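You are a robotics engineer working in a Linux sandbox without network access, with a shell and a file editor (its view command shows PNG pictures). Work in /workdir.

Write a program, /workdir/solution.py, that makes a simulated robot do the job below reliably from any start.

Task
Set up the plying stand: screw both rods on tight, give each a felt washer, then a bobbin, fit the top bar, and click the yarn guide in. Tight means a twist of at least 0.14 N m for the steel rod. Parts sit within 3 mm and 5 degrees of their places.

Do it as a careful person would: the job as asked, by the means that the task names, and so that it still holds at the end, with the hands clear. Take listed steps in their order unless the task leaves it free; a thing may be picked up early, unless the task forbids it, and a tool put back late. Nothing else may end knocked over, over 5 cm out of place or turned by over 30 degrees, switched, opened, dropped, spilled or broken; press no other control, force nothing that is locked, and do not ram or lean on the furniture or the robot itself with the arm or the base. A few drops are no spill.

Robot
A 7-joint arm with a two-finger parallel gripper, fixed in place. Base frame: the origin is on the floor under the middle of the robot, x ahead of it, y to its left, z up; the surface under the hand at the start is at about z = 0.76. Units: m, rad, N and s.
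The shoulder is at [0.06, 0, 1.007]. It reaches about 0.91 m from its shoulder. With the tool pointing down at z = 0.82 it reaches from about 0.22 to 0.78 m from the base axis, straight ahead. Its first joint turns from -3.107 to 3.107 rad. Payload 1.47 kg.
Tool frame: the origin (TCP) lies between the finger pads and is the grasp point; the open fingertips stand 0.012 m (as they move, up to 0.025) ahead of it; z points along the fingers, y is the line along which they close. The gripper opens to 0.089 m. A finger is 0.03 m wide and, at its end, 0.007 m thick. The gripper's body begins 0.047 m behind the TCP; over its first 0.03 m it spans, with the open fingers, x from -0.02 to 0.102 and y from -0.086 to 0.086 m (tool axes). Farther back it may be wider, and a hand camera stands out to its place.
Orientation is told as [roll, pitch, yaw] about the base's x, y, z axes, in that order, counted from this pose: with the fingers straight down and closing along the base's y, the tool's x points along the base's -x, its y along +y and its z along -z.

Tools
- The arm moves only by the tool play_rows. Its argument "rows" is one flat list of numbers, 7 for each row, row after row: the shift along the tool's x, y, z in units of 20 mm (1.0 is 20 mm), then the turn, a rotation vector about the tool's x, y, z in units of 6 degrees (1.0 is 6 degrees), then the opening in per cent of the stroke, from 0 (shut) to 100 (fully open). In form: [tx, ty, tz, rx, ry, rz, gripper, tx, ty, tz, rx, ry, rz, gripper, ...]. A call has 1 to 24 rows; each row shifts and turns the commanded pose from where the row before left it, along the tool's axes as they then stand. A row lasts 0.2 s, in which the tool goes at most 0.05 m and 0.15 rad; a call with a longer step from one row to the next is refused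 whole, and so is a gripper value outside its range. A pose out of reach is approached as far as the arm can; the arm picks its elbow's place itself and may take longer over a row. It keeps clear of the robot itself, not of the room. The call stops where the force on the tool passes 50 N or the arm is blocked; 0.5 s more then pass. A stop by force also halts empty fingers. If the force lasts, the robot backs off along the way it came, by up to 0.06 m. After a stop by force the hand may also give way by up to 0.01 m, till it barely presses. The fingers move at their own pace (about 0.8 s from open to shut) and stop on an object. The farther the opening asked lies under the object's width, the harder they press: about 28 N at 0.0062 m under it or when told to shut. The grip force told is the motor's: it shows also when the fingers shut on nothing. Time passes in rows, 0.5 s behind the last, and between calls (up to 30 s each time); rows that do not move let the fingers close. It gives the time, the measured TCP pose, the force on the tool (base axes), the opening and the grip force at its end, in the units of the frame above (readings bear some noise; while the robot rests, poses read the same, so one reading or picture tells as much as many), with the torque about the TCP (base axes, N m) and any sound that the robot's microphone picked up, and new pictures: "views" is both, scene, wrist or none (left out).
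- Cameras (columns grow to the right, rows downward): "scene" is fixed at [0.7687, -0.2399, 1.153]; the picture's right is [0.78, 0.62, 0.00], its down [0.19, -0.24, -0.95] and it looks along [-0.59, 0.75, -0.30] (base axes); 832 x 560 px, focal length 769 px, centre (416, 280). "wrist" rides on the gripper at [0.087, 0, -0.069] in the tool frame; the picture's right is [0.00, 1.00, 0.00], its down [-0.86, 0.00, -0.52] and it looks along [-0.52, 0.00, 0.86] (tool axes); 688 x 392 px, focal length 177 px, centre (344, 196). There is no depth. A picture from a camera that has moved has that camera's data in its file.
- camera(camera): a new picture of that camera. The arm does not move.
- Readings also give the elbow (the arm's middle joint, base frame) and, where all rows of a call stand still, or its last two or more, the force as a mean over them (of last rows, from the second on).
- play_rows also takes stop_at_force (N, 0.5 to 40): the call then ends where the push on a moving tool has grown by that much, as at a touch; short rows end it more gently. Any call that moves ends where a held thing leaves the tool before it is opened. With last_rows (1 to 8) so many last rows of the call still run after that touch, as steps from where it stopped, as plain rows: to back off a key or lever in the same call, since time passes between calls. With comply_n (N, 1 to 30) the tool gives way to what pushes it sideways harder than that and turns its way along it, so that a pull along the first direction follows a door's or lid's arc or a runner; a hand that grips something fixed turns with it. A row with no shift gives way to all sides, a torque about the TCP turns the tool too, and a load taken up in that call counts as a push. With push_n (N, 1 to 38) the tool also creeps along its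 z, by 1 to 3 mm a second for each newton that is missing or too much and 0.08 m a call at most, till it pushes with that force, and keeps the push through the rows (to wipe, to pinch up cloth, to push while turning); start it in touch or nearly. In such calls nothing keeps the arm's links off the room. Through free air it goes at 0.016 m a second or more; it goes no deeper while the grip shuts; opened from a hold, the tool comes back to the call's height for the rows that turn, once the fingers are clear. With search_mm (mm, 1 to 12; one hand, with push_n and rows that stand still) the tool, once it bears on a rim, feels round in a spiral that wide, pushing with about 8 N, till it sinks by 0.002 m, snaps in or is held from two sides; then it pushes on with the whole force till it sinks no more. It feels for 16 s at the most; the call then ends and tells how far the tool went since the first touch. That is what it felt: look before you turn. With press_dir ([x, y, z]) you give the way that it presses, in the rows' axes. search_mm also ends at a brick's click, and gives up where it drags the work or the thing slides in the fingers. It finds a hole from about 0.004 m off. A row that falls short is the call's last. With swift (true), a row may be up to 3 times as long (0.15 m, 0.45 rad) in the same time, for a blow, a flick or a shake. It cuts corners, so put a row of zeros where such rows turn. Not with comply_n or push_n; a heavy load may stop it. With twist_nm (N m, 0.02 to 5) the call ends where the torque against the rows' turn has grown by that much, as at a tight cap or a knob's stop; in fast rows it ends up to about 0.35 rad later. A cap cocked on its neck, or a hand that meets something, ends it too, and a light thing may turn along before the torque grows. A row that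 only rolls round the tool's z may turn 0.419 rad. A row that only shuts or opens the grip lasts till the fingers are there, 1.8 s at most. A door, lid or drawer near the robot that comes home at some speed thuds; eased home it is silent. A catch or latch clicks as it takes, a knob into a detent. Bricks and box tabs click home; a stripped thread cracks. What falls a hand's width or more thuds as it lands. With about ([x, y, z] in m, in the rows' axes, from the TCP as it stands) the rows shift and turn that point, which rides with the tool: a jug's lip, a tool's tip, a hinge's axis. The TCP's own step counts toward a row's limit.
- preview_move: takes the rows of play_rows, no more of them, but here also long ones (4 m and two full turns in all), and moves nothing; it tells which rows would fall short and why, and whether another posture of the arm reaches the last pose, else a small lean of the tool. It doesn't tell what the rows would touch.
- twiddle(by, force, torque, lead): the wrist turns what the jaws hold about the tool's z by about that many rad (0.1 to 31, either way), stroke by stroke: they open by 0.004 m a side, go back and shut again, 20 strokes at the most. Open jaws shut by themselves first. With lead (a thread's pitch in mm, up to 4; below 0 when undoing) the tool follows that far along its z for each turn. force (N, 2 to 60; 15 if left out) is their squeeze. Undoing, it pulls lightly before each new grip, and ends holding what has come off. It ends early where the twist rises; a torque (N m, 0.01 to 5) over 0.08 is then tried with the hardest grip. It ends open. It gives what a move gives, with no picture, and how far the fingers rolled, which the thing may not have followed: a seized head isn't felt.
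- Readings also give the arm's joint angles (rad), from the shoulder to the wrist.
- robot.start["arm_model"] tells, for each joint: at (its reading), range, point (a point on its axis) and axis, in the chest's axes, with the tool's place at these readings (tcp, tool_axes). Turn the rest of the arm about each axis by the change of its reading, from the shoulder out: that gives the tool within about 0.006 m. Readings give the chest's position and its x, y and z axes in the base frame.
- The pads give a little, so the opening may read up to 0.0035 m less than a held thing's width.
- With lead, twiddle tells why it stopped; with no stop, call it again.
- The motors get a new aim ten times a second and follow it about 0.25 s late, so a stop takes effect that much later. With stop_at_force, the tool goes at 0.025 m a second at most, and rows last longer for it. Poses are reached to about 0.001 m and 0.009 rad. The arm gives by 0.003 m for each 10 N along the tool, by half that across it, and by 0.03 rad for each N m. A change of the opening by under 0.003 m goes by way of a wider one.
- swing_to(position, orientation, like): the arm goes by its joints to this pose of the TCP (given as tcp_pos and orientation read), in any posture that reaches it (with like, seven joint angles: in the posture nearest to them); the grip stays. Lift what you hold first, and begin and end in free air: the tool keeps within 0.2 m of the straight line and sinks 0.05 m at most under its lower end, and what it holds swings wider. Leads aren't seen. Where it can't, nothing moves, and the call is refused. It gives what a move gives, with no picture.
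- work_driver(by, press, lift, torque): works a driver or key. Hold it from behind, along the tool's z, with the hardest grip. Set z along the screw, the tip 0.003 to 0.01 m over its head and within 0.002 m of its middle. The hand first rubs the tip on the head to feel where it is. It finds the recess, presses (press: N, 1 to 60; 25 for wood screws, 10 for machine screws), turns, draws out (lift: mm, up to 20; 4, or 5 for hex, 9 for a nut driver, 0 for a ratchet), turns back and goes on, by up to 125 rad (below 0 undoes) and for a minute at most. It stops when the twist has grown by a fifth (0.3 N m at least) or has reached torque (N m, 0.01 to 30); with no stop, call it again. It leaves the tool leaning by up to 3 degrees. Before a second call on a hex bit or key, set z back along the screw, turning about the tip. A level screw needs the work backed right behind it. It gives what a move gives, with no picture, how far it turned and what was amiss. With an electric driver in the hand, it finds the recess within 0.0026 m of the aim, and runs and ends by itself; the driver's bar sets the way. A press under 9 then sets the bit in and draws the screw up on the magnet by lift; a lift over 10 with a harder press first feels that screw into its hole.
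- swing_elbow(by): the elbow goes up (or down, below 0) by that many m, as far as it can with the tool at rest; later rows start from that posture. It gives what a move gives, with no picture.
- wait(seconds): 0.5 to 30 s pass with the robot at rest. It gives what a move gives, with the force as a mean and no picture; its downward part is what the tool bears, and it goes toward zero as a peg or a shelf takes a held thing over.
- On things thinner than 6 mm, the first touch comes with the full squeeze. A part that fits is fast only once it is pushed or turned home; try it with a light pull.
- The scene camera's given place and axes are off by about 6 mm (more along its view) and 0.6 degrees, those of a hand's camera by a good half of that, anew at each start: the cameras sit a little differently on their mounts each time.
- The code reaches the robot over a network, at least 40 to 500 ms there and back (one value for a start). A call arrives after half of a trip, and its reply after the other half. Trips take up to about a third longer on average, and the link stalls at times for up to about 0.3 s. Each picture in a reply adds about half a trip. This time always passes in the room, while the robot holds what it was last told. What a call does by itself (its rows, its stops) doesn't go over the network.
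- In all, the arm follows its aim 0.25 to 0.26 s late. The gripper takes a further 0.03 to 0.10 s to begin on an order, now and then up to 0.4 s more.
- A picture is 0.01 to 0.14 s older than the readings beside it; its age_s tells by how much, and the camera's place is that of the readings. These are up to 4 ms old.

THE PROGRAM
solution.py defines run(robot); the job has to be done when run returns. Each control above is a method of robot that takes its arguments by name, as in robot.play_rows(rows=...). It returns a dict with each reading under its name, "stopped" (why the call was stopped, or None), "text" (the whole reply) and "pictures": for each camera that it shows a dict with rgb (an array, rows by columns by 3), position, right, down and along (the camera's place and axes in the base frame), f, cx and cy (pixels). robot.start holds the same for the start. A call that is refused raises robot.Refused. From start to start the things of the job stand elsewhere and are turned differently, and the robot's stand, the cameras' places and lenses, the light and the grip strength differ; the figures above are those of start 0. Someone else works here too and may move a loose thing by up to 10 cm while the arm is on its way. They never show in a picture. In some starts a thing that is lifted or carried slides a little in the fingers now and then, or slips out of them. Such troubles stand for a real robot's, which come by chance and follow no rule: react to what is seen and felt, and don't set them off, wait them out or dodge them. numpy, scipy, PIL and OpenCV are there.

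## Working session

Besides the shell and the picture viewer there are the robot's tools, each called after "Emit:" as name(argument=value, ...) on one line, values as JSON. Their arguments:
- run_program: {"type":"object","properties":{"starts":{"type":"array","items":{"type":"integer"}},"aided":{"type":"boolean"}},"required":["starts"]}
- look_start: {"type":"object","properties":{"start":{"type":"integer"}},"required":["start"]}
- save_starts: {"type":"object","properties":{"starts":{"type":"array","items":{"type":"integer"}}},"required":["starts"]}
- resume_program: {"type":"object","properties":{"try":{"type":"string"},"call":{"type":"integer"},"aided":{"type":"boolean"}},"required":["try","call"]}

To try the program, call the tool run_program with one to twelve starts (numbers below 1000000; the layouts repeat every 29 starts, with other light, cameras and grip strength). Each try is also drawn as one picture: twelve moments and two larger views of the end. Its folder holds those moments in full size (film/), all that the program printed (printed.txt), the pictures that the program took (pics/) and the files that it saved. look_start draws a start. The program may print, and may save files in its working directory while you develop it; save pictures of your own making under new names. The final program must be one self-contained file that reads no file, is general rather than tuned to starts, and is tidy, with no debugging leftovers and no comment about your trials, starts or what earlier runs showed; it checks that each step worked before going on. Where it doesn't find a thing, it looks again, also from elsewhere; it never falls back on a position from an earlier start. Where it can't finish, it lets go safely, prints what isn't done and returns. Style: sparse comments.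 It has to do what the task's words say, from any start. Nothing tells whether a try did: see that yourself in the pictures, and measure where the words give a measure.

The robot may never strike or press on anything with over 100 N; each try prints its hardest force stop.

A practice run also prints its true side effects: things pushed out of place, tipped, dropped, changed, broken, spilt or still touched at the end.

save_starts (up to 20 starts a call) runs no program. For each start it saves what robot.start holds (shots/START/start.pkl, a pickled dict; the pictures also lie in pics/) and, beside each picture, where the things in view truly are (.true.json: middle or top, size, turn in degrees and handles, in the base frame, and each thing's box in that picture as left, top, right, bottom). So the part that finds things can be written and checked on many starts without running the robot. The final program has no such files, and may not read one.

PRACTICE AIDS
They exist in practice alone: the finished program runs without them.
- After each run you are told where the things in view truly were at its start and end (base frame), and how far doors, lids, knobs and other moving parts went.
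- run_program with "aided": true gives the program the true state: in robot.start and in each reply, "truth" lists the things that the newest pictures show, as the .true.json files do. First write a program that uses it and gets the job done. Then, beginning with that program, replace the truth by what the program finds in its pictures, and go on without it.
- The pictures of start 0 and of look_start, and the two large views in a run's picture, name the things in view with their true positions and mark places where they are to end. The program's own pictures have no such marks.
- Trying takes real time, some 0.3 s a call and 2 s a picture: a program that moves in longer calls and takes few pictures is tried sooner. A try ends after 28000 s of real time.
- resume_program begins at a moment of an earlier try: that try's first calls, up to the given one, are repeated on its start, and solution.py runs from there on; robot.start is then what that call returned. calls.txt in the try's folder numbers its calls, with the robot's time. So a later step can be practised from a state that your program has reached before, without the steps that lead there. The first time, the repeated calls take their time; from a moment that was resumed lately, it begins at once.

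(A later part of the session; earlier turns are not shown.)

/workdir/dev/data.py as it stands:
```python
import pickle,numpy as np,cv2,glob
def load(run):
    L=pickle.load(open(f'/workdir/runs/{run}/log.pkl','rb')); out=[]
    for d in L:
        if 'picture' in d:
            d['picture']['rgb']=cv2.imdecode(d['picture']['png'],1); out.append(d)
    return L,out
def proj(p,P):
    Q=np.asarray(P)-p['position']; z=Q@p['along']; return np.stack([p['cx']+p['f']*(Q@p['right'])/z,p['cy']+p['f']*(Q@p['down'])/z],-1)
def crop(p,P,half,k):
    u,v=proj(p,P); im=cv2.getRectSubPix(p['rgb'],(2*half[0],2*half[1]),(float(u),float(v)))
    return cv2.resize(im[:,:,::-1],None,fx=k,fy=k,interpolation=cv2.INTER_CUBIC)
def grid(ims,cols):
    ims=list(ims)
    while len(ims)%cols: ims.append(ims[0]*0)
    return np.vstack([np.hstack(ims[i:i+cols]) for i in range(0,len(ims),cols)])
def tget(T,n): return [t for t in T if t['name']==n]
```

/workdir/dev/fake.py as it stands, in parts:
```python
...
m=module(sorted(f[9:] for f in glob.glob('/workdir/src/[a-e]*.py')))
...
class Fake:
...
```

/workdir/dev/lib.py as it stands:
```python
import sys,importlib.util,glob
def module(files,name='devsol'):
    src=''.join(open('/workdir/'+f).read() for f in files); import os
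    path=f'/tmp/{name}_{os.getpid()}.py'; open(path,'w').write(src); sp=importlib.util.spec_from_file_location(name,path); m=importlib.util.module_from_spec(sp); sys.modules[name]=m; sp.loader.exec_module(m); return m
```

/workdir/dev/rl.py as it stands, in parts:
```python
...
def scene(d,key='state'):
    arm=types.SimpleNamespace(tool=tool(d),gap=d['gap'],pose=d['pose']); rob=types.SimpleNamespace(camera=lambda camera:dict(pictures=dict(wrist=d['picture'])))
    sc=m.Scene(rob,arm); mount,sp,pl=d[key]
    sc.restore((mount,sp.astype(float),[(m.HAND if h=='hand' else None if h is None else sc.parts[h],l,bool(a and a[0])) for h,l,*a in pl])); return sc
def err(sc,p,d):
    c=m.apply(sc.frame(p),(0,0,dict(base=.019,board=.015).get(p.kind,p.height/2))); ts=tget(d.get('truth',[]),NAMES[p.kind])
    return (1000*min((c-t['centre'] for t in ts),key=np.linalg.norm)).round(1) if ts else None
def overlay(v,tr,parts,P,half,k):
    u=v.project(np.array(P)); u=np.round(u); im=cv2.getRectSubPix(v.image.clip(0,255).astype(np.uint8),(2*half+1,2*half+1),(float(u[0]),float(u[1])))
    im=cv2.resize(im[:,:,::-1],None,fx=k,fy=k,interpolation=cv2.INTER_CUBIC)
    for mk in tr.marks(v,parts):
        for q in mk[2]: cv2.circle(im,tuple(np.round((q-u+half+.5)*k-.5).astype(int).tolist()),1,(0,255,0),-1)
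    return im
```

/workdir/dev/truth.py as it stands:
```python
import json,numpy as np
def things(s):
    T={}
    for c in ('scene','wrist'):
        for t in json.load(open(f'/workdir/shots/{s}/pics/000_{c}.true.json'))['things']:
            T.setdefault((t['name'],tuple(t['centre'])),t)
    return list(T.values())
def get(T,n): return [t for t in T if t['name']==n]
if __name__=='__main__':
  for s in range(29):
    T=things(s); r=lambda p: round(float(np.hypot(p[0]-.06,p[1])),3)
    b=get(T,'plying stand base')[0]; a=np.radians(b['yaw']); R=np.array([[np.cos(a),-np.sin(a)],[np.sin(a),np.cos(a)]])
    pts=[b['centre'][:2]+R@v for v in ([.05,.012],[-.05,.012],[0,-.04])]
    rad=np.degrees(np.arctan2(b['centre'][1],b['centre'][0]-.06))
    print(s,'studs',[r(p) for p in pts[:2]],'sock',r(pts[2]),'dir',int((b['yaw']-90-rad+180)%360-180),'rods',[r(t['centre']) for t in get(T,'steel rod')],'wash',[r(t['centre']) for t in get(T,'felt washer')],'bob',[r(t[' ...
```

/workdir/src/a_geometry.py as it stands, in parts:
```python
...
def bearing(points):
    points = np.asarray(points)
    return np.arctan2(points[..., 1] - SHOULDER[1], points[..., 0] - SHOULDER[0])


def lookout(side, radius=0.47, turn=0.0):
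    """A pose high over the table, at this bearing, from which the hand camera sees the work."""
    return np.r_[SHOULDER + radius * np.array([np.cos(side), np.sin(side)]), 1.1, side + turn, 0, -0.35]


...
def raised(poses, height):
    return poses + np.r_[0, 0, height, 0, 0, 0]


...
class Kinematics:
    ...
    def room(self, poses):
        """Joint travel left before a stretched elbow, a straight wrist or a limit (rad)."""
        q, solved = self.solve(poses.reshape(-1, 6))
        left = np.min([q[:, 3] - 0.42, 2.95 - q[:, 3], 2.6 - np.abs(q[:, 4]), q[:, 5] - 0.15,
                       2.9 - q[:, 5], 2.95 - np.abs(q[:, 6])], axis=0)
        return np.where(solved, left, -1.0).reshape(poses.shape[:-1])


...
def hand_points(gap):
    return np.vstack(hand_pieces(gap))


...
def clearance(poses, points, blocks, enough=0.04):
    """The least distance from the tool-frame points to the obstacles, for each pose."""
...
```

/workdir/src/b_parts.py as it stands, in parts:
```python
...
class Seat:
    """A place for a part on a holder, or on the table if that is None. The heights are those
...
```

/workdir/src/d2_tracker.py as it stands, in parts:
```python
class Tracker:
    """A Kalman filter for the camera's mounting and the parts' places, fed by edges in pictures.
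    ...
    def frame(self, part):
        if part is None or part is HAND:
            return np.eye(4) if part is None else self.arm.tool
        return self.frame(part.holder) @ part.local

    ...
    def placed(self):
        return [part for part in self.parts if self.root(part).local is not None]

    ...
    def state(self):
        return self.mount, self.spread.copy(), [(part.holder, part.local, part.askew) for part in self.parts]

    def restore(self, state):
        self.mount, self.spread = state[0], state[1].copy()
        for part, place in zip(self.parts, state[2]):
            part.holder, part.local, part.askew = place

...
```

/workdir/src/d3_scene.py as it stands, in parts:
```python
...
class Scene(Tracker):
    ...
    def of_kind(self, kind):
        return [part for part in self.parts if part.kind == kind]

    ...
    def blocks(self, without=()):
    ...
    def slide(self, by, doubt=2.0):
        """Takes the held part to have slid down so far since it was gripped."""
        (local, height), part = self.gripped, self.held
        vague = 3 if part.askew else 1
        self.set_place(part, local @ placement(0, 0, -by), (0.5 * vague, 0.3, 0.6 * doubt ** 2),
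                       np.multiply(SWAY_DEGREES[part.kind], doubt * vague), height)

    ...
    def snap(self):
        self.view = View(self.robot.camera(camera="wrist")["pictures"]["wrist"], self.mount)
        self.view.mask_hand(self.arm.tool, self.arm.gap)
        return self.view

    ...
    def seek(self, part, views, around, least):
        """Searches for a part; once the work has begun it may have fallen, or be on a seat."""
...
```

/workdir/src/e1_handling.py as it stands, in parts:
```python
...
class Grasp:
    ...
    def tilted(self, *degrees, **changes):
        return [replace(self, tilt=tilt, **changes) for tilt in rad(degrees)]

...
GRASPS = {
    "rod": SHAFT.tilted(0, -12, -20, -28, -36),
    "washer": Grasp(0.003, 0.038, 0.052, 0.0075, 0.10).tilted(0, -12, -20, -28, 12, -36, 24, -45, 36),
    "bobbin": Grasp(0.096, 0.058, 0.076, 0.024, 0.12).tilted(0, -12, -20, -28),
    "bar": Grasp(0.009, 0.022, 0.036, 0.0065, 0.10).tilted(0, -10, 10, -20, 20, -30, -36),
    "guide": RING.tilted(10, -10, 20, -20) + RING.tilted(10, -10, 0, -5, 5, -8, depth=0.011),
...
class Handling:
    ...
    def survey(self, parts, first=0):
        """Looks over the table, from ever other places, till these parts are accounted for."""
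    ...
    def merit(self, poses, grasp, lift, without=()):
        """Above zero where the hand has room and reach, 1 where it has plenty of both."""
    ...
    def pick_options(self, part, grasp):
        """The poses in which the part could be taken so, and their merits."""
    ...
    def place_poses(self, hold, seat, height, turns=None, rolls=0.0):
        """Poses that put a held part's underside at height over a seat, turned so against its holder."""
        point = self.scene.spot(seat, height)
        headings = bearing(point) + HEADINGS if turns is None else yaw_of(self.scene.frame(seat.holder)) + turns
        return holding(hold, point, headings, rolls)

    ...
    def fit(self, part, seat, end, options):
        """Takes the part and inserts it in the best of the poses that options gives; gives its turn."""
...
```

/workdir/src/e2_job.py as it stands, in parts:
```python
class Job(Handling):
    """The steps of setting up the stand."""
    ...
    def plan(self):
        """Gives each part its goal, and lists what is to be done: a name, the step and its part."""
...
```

View /workdir/v/ov.png

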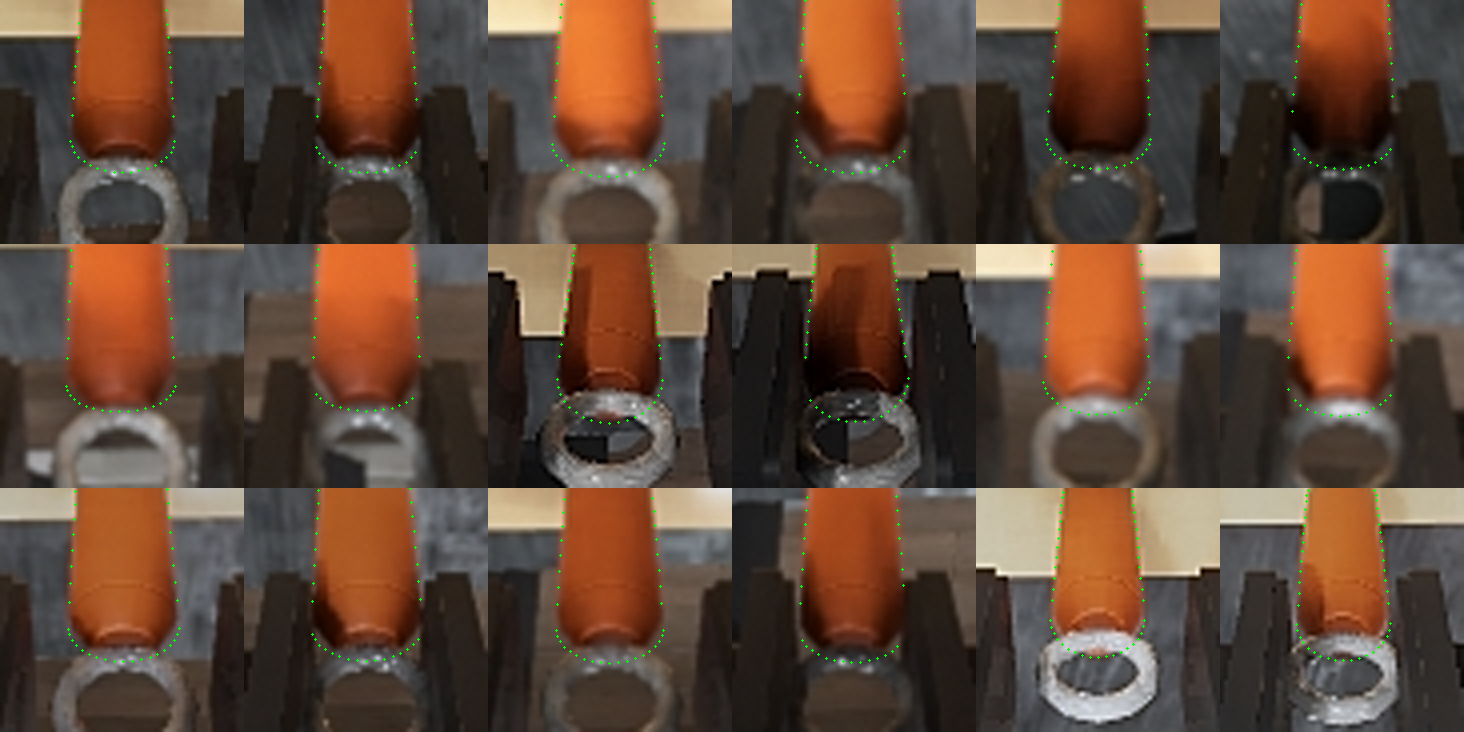

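```bash
cd /workdir && cat > dev/slides.py <<'E'
"""For each look at a held part: the true slide since the last look, and the as-is and best scores."""
import sys; sys.path[:0]=['/workdir/dev']
from rl import *
k,n=map(int,sys.argv[1:3])
for i,run in enumerate(sorted(sum([glob.glob(f'/workdir/runs/{p}*') for p in sys.argv[3:]],[]))):
    if i%n!=k: continue
    L,P=load(run[14:]); g=None
    for d in P:
        if 'after' not in d: continue
        sc=scene(d); h=sc.held
        if not h or h.kind=='rod': continue
        if d['stack'][-2]=='pick': g=h.local.copy()
        sc.gripped=(g,dict(guide=.0815,bobbin=.096,bar=.009,washer=.003)[h.kind]); e0=err(sc,h,d)
        if e0 is None: continue
        v=sc.snap(); st=sc.state(); share,amt,strain=sc.fit(v,[h]); e1=err(sc,h,d); sc.restore(st); s0=share-.015*strain
        if s0>=.72 and e0[2]<2.5: continue
        res=[]
        for by in np.arange(0,.025,.004):
            sc.slide(by); r=sc.fit(v,[h]); res.append((r[0]-.015*r[2],by,err(sc,h,d))); sc.restore(st)
        b=max(res,key=lambda r:r[0])
        if b[0]-s0>.03 or abs(e0[2])>2.5: print(run[-12:],d['n'],h.kind,'before',e0[2],'as-is %.2f (%.2f)'%(s0,share),e1,'gain %.2f by %d'%(b[0]-s0,1000*b[1]),b[2],flush=True)
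E
export OMP_NUM_THREADS=1; (python3 dev/slides.py 0 2 020 023 > /tmp/f0.txt 2>&1 & python3 dev/slides.py 1 2 020 023 > /tmp/f1.txt 2>&1; wait); cat /tmp/f0.txt /tmp/f1.txt | grep -v "023_start154 [4-7]" | sort | cut -c1-150
```

```text
020_start131 236 washer before -1.8 as-is 0.67 (0.86) [ 0.2  0.6 -0.1] gain 0.17 by 0 [0.2 0.4 0.3]
020_start131 241 washer before 2.3 as-is 0.61 (0.86) [0.4 0.5 0.3] gain 0.23 by 0 [0.5 0.4 0.2]
020_start131 261 washer before -0.1 as-is 0.63 (0.72) [-0.4 -0.2 -0.8] gain 0.10 by 0 [-0.4  0.2 -0.9]
020_start132 293 washer before 0.7 as-is 0.50 (0.63) [ 0.4 -0.3 -0.1] gain 0.10 by 0 [ 0.6 -0.8  0. ]
020_start132 376 bobbin before 0.7 as-is 0.66 (0.73) [ 0.5 -0.7  0.3] gain 0.05 by 0 [ 0.4 -0.7  0.3]
020_start132 380 bobbin before -0.1 as-is 0.56 (0.71) [ 0.4 -0.3  0.3] gain 0.13 by 0 [ 0.6 -0.4  0.5]
020_start133 200 washer before -1.2 as-is 0.62 (0.71) [-0.3 -0.6  0.3] gain 0.07 by 0 [-0.1 -0.8  0.3]
020_start133 245 bobbin before -0.7 as-is 0.70 (0.73) [ 0.5 -0.2 -0.5] gain 0.04 by 0 [ 0.7 -0.2 -0.6]
020_start133 249 bobbin before 0.5 as-is 0.65 (0.72) [1.  0.3 0.4] gain 0.07 by 0 [1.  0.2 0.1]
020_start133 270 bobbin before -0.0 as-is 0.67 (0.76) [-0.1 -0.3  0.4] gain 0.09 by 0 [ 0.2 -0.5  0.1]
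020_start133 295 bar before 1.0 as-is 0.43 (0.73) [ 0.4 -0.7 -0.3] gain 0.29 by 0 [ 0.6 -0.2 -0.1]
020_start133 299 bar before -0.5 as-is 0.71 (0.77) [ 0.6  0.1 -0.5] gain 0.06 by 0 [ 0.5  0.1 -0.5]
020_start133 318 guide before 0.5 as-is 0.65 (0.75) [-0.2 -1.   0. ] gain 0.10 by 0 [ 0.  -1.   0.1]
020_start134 196 washer before 0.4 as-is 0.62 (0.83) [-0.   0.3  1.2] gain 0.22 by 0 [-0.5  0.6  1.6]
020_start134 218 washer before -0.5 as-is 0.67 (0.80) [ 1.2 -0.4 -0.7] gain 0.08 by 0 [ 0.7 -0.7 -0.4]
020_start134 301 bar before 0.6 as-is 0.70 (0.81) [-0.1  0.1  0.3] gain 0.11 by 0 [-0.3  0.   0. ]
020_start134 328 guide before -1.1 as-is 0.70 (0.86) [ 0.2 -0.4 -1.2] gain 0.13 by 0 [ 0.1 -0.7 -1.2]
020_start135 219 washer before 1.7 as-is 0.50 (0.70) [-0.1  0.   1.2] gain 0.24 by 0 [0.4 0.4 1.2]
020_start135 257 bobbin before 0.0 as-is 0.58 (0.64) [ 0.8 -0.  -0.1] gain 0.04 by 0 [ 0.9 -0.1 -0.1]
020_start135 261 bobbin before -0.6 as-is 0.62 (0.79) [-0.3  0.3  0.6] gain 0.13 by 0 [-0.4  0.4  0.8]
020_start135 265 bobbin before 0.9 as-is 0.67 (0.75) [-0.8 -0.2  0.9] gain 0.06 by 0 [-0.6 -0.2  0.6]
020_start135 281 bobbin before -0.1 as-is 0.65 (0.69) [ 1.2  0.1 -0.3] gain 0.03 by 0 [ 1.2  0.1 -0.3]
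020_start135 310 bar before -0.1 as-is 0.11 (0.71) [-0.4 -0.5 -0.1] gain 0.53 by 0 [-0.8 -0.7  0.1]
020_start135 314 bar before 0.1 as-is 0.64 (0.74) [-1.  -0.  -0.1] gain 0.06 by 0 [-0.8  0.1 -0.3]
020_start135 337 guide before -0.2 as-is 0.70 (0.81) [-0.6  0.2 -0.5] gain 0.11 by 0 [-0.5 -0.1 -0.8]
020_start136 190 washer before 0.4 as-is 0.54 (0.69) [-0.3 -0.9 -1.5] gain 0.07 by 0 [-0.7 -0.5 -1.4]
020_start136 250 bobbin before -0.7 as-is 0.70 (0.76) [ 0.3  0.1 -0.8] gain 0.04 by 0 [ 0.4 -0.1 -1.3]
020_start136 270 bobbin before 0.1 as-is 0.65 (0.77) [-0.1 -0.4  1.7] gain 0.09 by 0 [-0.3 -0.1  1.3]
020_start136 308 bar before 0.1 as-is 0.70 (0.80) [0.  1.1 0.1] gain 0.10 by 0 [0.2 1.2 0. ]
020_start137 333 bar before 3.3 as-is 0.16 (0.73) [-0.3 -0.7  0.3] gain 0.51 by 4 [ 0.1 -0.6  0.3]
020_start137 337 bar before -0.3 as-is 0.67 (0.76) [ 0.1 -0.6 -0.1] gain 0.07 by 4 [-0.2 -0.8 -0.4]
020_start138 253 washer before -0.7 as-is 0.68 (0.81) [ 0.5  1.  -0.4] gain 0.08 by 0 [0.5 0.8 0.1]
020_start138 301 bobbin before -0.0 as-is 0.67 (0.82) [ 0.   0.7 -0.2] gain 0.14 by 0 [ 0.2  0.7 -0.4]
020_start138 326 bar before -0.6 as-is 0.66 (0.81) [-0.1 -0.  -0.7] gain 0.15 by 0 [-0.2  0.3 -0.8]
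020_start138 345 guide before 0.2 as-is 0.66 (0.74) [ 0.2  1.1 -0.3] gain 0.08 by 0 [ 0.3  1.2 -0.4]
020_start139 226 washer before -0.4 as-is 0.66 (0.73) [ 0.  -0.2 -0.8] gain 0.04 by 0 [-0.2  0.1 -0.7]
020_start139 251 bobbin before -0.6 as-is 0.51 (0.74) [-0.4 -0.1  0.1] gain 0.18 by 0 [-0.5 -0.3  0.1]
020_start139 277 bobbin before -0.5 as-is 0.63 (0.71) [-0.7 -1.1  0.4] gain 0.08 by 0 [-0.9 -1.   0.2]
020_start139 281 bobbin before 0.4 as-is 0.31 (0.69) [ 0.  -0.4  0.3] gain 0.33 by 0 [-0.3 -0.6 -0. ]
020_start139 302 bar before 0.3 as-is 0.60 (0.74) [-0.   0.5  0.5] gain 0.06 by 0 [-0.2  0.3  0.1]
020_start139 325 guide before 0.9 as-is 0.70 (0.79) [ 0.5 -0.2  0.2] gain 0.08 by 0 [ 0.8 -0.4  0.6]
020_start141 198 washer before -0.3 as-is 0.46 (0.66) [-0.4  0.8 -1. ] gain 0.32 by 0 [-0.6 -0.3 -0.8]
020_start141 222 washer before 0.1 as-is 0.58 (0.74) [ 0.  -0.3 -0.8] gain 0.16 by 0 [-0.4 -0.7 -0.6]
020_start141 246 bobbin before -0.8 as-is 0.65 (0.82) [-0.1 -0.4 -0.8] gain 0.17 by 0 [ 0.  -0.6 -0.9]
020_start141 294 bar before 0.1 as-is 0.42 (0.82) [-0.6 -0.4 -0.2] gain 0.42 by 0 [-0.3 -0.6 -0.3]
020_start141 298 bar before -0.5 as-is 0.72 (0.79) [ 0.  -0.1 -0.2] gain 0.07 by 0 [-0.   0.   0.5]
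020_start141 317 guide before -0.2 as-is 0.63 (0.85) [-0.3 -0.5 -0.1] gain 0.18 by 0 [-0.6 -0.4 -0.5]
020_start143 298 washer before 1.8 as-is 0.63 (0.75) [-0.1 -0.5  1.3] gain 0.11 by 0 [-0.1 -0.3  0.9]
020_start143 317 washer before -4.7 as-is 0.03 (0.04) [ 1.1  0.2 -5. ] gain 0.71 by 0 [0.7 0.3 1. ]
020_start143 386 bobbin before 3.7 as-is 0.41 (0.63) [-0.5  0.1  0.8] gain 0.26 by 4 [ 0.  -0.2 -0.4]
020_start143 411 bar before 0.9 as-is 0.61 (0.88) [ 0.5 -0.5  0.7] gain 0.21 by 0 [ 0.5 -0.7  0.6]
020_start143 415 bar before 0.0 as-is 0.60 (0.78) [ 0.6 -0.9  0.1] gain 0.12 by 0 [ 0.4 -1.   0.4]
023_start132 269 washer before -0.2 as-is 0.55 (0.60) [ 0.3 -0.7  0.4] gain 0.04 by 0 [ 0.7 -0.7  0.8]
023_start132 298 bobbin before -0.6 as-is 0.66 (0.81) [-0.   0.2  1.6] gain 0.13 by 0 [ 0.1 -0.1  1.2]
023_start132 351 bar before -0.1 as-is 0.62 (0.79) [0.2 0.2 0.7] gain 0.15 by 0 [0.4 0.1 0.8]
023_start143 253 washer before -0.1 as-is 0.62 (0.76) [ 0.6 -0.   0.6] gain 0.08 by 0 [ 1.1 -0.1  1. ]
023_start143 296 bobbin before 30.3 as-is 0.08 (0.11) [ 4.9 -2.5 29.7] gain 0.03 by 24 [ 2.2 -1.5  2.6]
023_start143 347 bobbin before 0.2 as-is 0.42 (0.79) [-0.5 -0.2 -0.1] gain 0.36 by 0 [-0.6 -0.5 -0.2]
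023_start143 372 bar before 0.3 as-is 0.51 (0.86) [-0.5 -0.7 -0.2] gain 0.35 by 0 [-0.2 -0.9  0.1]
023_start143 394 guide before 0.3 as-is 0.70 (0.78) [-0.1 -0.  -0.9] gain 0.08 by 4 [-0.2  0.6 -2.2]
023_start145 290 bobbin before -0.5 as-is 0.69 (0.83) [ 0.3 -0.1 -0.7] gain 0.04 by 0 [ 0.2 -0.2 -0.8]
023_start145 295 bobbin before -0.9 as-is 0.38 (0.78) [-0.1 -0.6 -0.5] gain 0.42 by 0 [ 0.1 -0.3 -0.6]
023_start146 188 washer before -0.0 as-is 0.63 (0.77) [-0.4  0.1  1. ] gain 0.12 by 0 [-0.9  0.4  1.3]
023_start146 262 bobbin before 0.4 as-is 0.64 (0.75) [ 0.  -0.   0.3] gain 0.08 by 0 [-0.  -0.1 -0.1]
023_start147 231 washer before -0.6 as-is 0.65 (0.74) [-0.9 -0.2  0.3] gain 0.08 by 0 [-0.8 -0.4  0.1]
023_start147 257 bobbin before -0.1 as-is 0.69 (0.80) [ 0.8 -0.5 -0.1] gain 0.12 by 0 [ 0.6 -0.7 -0.3]
023_start147 274 bobbin before 0.2 as-is 0.69 (0.81) [-0.2 -1.  -0.3] gain 0.04 by 0 [-0.5 -1.1 -0.8]
023_start147 306 bar before 0.1 as-is 0.51 (0.79) [-0.1  0.2 -0.2] gain 0.28 by 0 [-0.2 -0.1 -0.7]
023_start148 288 washer before -2.0 as-is 0.06 (0.67) [0.2 0.1 2.1] gain 0.66 by 0 [-0.6 -0.   2.3]
023_start148 292 washer before 2.8 as-is 0.76 (0.81) [-0.2  0.4  2.4] gain -0.00 by 0 [-0.1  0.5  2.1]
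023_start148 331 bobbin before -0.4 as-is 0.61 (0.80) [-0.7 -0.7 -0.6] gain 0.06 by 0 [-0.8 -0.6 -0.8]
023_start148 335 bobbin before -0.9 as-is 0.58 (0.82) [-0.6 -0.8 -0.1] gain 0.24 by 0 [-0.9 -0.7 -0.1]
023_start148 380 bobbin before 1.8 as-is 0.72 (0.87) [-0.4 -0.4  1.7] gain 0.10 by 0 [-0.7 -0.7  1.2]
023_start148 400 bar before 0.3 as-is 0.54 (0.68) [-0.5 -0.3 -0.5] gain 0.12 by 0 [-0.5 -0.5 -0.6]
023_start148 404 bar before -1.3 as-is 0.51 (0.64) [-0.6 -0.6 -1. ] gain 0.14 by 0 [-0.7 -0.4 -0.5]
023_start149 236 washer before 0.5 as-is 0.71 (0.82) [-0.4  0.5 -0.5] gain 0.10 by 0 [-0.6  0.  -0.3]
023_start149 240 washer before -0.1 as-is 0.62 (0.80) [ 0.3 -0.3 -0.5] gain 0.10 by 0 [ 0.2 -0.4 -0.8]
023_start149 259 washer before -1.0 as-is 0.59 (0.68) [ 0.7 -0.2 -1.6] gain 0.09 by 0 [ 0.7 -0.6 -1.7]
023_start149 293 bobbin before -0.6 as-is 0.57 (0.75) [-0.2 -0.2 -1.1] gain 0.17 by 0 [-0.4 -0.2 -1.3]
023_start149 336 bobbin before -0.2 as-is 0.66 (0.74) [-0.1 -1.2 -0.5] gain 0.06 by 0 [-0.1 -1.1 -1. ]
023_start149 353 bar before 29.5 as-is 0.02 (0.03) [ 5.1 -5.8 29.3] gain 0.01 by 16 [ 5.3 -5.9 13.1]
023_start150 319 washer before -0.7 as-is 0.35 (0.61) [ 0.  -0.2 -0.2] gain 0.26 by 0 [-0.2 -0.2  0.5]
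023_start150 353 bobbin before -0.8 as-is 0.70 (0.79) [-0.2 -0.2 -0.6] gain 0.08 by 0 [-0.5 -0.2 -0.7]
023_start150 374 bobbin before 0.2 as-is 0.66 (0.85) [-0.1  0.6 -0.1] gain 0.18 by 0 [-0.1  0.9 -0.1]
023_start150 378 bobbin before -1.3 as-is 0.68 (0.82) [ 0.2 -0.  -1. ] gain 0.09 by 0 [ 0.4  0.2 -0.9]
023_start150 400 bar before 0.4 as-is 0.68 (0.77) [-0.2 -0.5  0.6] gain 0.07 by 0 [-0.4 -0.5  0.5]
023_start150 404 bar before 0.3 as-is 0.62 (0.74) [-0.3 -0.1  0.4] gain 0.10 by 0 [-0.3 -0.2  0.7]
023_start151 258 washer before -1.3 as-is 0.53 (0.61) [ 0.3 -0.7 -0.3] gain 0.08 by 0 [-0.3 -0.2 -0.3]
023_start151 308 bobbin before -0.8 as-is 0.71 (0.86) [-0.2  0.2 -0.4] gain 0.12 by 0 [-0.3  0.2 -0.3]
023_start151 358 bar before 1.6 as-is 0.68 (0.83) [0.1 0.1 1.4] gain 0.07 by 0 [-0.1  0.4  0.9]
023_start152 248 bobbin before -0.4 as-is 0.45 (0.80) [ 0.1 -0.2  0.1] gain 0.33 by 0 [-0.3 -0.2 -0.1]
023_start152 276 bobbin before -0.2 as-is 0.67 (0.78) [0.4 0.5 0.1] gain 0.11 by 0 [ 0.2  0.6 -0. ]
023_start152 280 bobbin before 0.3 as-is 0.66 (0.76) [0.1 0.2 0.2] gain 0.09 by 0 [ 0.1  0.4 -0.3]
023_start152 305 bar before -0.8 as-is 0.64 (0.76) [-0.5 -0.6 -0.8] gain 0.11 by 0 [-0.2 -0.5 -0.9]
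023_start153 237 washer before -0.7 as-is 0.70 (0.85) [-0.7  0.8 -0.8] gain 0.13 by 0 [-0.5  1.1 -1. ]
023_start153 261 bobbin before -0.3 as-is 0.44 (0.76) [ 0.3  0.6 -0.8] gain 0.30 by 0 [ 0.6  0.7 -0.7]
023_start154 268 washer before 0.3 as-is 0.56 (0.63) [-0.8 -0.7  0.5] gain 0.04 by 0 [-1.1 -1.   0.8]
023_start154 272 washer before 0.8 as-is 0.48 (0.61) [-1.1 -0.6  0.5] gain 0.06 by 0 [-1.1 -0.6  0.1]
023_start154 294 bobbin before 0.2 as-is 0.71 (0.84) [ 0.3 -0.3  0.7] gain 0.11 by 0 [ 0.1 -0.4  0.5]
023_start154 321 bobbin before -0.8 as-is 0.26 (0.74) [ 0.3 -0.  -0.4] gain 0.44 by 0 [ 0.8 -0.4 -0.7]
023_start154 374 guide before -0.8 as-is 0.70 (0.74) [-0.4 -0.1 -1.1] gain 0.04 by 4 [-0.5  0.5 -2.9]
023_start154 379 guide before -2.6 as-is 0.62 (0.77) [-0.4  0.9 -3. ] gain 0.14 by 4 [-0.6  0.8 -3.3]
023_start154 394 guide before -3.4 as-is 0.71 (0.75) [-1.   0.9 -4. ] gain 0.01 by 4 [-1.   0.9 -4.4]
```

```bash
cd /workdir && cat > /tmp/b.py <<'E'
import sys; sys.path[:0]=['/workdir/dev']
from fake import *
L=pickle.load(open('/workdir/runs/023_start153/log.pkl','rb')); d=[e for e in L if 'state' in e][-1]
f=Fake(8); f.start=dict(f.start,**{k:L[0][k] for k in ('arm_model','chest position')}); job=m.Job(f); sc=job.scene; job.survey(sc.parts[:5]); steps=job.plan()
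mount,sp,pl=d['state']; sc.restore((mount,sp.astype(float),[(m.HAND if h=='hand' else None if h is None else sc.parts[h],l,a) for h,l,a in pl]))
for p in sc.parts: print(p.kind,p.holder and p.holder.kind,sc.frame(p)[:3,3].round(3))
b=[p for p in sc.of_kind('bobbin') if p.holder is None][0]; other=[p for p in sc.of_kind('bobbin') if p.holder][0]
at=min(m.STUDS,key=lambda s:-abs(s[0]-other.local[0,3])); seat=m.Seat(sc.base,at,.811,.945)
rods=[r for r in sc.of_kind('rod') if abs(r.local[0,3]-at[0])<.01]
K=job.arm.kinematics
for g in m.GRASPS['bobbin'][0].tilted(12,0,-12,-20,-28,-36):
    P,M=job.pick_options(b,g); Q=job.place_poses(g.hold,seat,.809); N=job.merit(Q,g,.156,(b,*rods))
    sp=m.clearance(Q,m.hand_points(g.opening),sc.blocks((b,*rods))); 
    print(round(np.degrees(g.tilt)),'pick %.2f place %.2f'%(M.max(),N.max()),'place space %.3f reach %.2f %.2f'%(sp.max(),K.room(Q)[sp.argmax()],K.room(m.raised(Q,.156))[sp.argmax()]),'pick space %.3f reach %.2f'%(m.clearance(P,m.hand_points(g.opening),sc.blocks((b,))).max(),K.room(m.raised(P,.12)).max()))
E
OMP_NUM_THREADS=1 python3 /tmp/b.py
```

```text
board None [0.495 0.229 0.76 ]
base None [0.35  0.377 0.76 ]
bobbin base [0.398 0.355 0.811]
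bobbin None [0.447 0.857 0.76 ]
bar None [0.103 0.548 0.76 ]
rod base [0.324 0.422 0.789]
rod base [0.398 0.355 0.789]
washer base [0.399 0.355 0.805]
washer base [0.325 0.422 0.805]
guide board [0.441 0.203 0.764]
12 pick -1.00 place 1.00 place space 0.040 reach 0.60 0.71 pick space 0.040 reach -1.00
0 pick -1.00 place 0.99 place space 0.040 reach 0.68 0.68 pick space 0.040 reach -1.00
-12 pick -1.00 place 0.99 place space 0.040 reach 0.62 0.68 pick space 0.040 reach -1.00
-20 pick -1.00 place 0.99 place space 0.040 reach 0.61 0.72 pick space 0.040 reach -1.00
-28 pick -1.00 place 0.99 place space 0.040 reach 0.61 0.75 pick space 0.040 reach -1.00
-36 pick -1.00 place 0.99 place space 0.040 reach 0.56 0.73 pick space 0.040 reach -1.00
```

```bash
cd /workdir && cat > /tmp/s.py <<'E'
import sys; sys.path[:0]=['/workdir/dev']
from rl import *
L,P=load('023_start153'); views=[scene(d).snap() for d in P[:3]]; sc=scene(P[0]); around=m.lookout(m.bearing(P[1]['pose']),.55)
fa=m.Tracker.fit_all
def fit_all(s,v,parts):
    b=s.frame(parts[0])[:3,3].copy(); r=fa(s,v,parts)
    if parts[0].kind=='bobbin': print('  ',b.round(3),s.frame(parts[0])[:3,3].round(3),np.round(r,2))
    return r
m.Tracker.fit_all=fit_all
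for p in sc.parts[:5]: print(p.kind, sc.seek(p,views,around,m.SEEN), p.local[:3,3].round(3))
ims=[]
for v in views:
    for c in ((.447,.857,.81),(.402,.533,.81)): ims.append(overlay(v,sc,sc.placed(),c,50,3))
cv2.imwrite('/workdir/v/ov.png',grid(ims[::2]+ims[1::2],3))
E
OMP_NUM_THREADS=1 python3 /tmp/s.py
```

```text
board True [0.497 0.229 0.76 ]
base True [0.35  0.377 0.76 ]
   [0.244 0.325 0.76 ] [0.244 0.325 0.76 ] [  0.87 158.66   1.06]
   [0.4   0.532 0.76 ] [0.402 0.534 0.76 ] [  0.64 171.58   3.22]
   [-0.056  0.032  0.76 ] [-0.058  0.035  0.76 ] [9.0000e-02 1.0815e+02 4.5100e+00]
   [0.442 0.859 0.76 ] [0.442 0.859 0.76 ] [ 0.72 77.4   1.2 ]
   [0.343 0.859 0.76 ] [0.342 0.858 0.76 ] [  0.42 111.12  15.21]
bobbin True [0.244 0.325 0.76 ]
   [0.4   0.532 0.76 ] [0.401 0.534 0.76 ] [  0.64 172.28   2.39]
   [-0.053  0.032  0.76 ] [-0.057  0.035  0.76 ] [1.0000e-01 1.0831e+02 6.4800e+00]
   [0.442 0.859 0.76 ] [0.442 0.86  0.76 ] [ 0.72 77.36  0.89]
   [0.343 0.859 0.76 ] [0.343 0.858 0.76 ] [  0.44 111.01  13.3 ]
bobbin True [0.442 0.86  0.76 ]
bar True [0.102 0.544 0.76 ]
```

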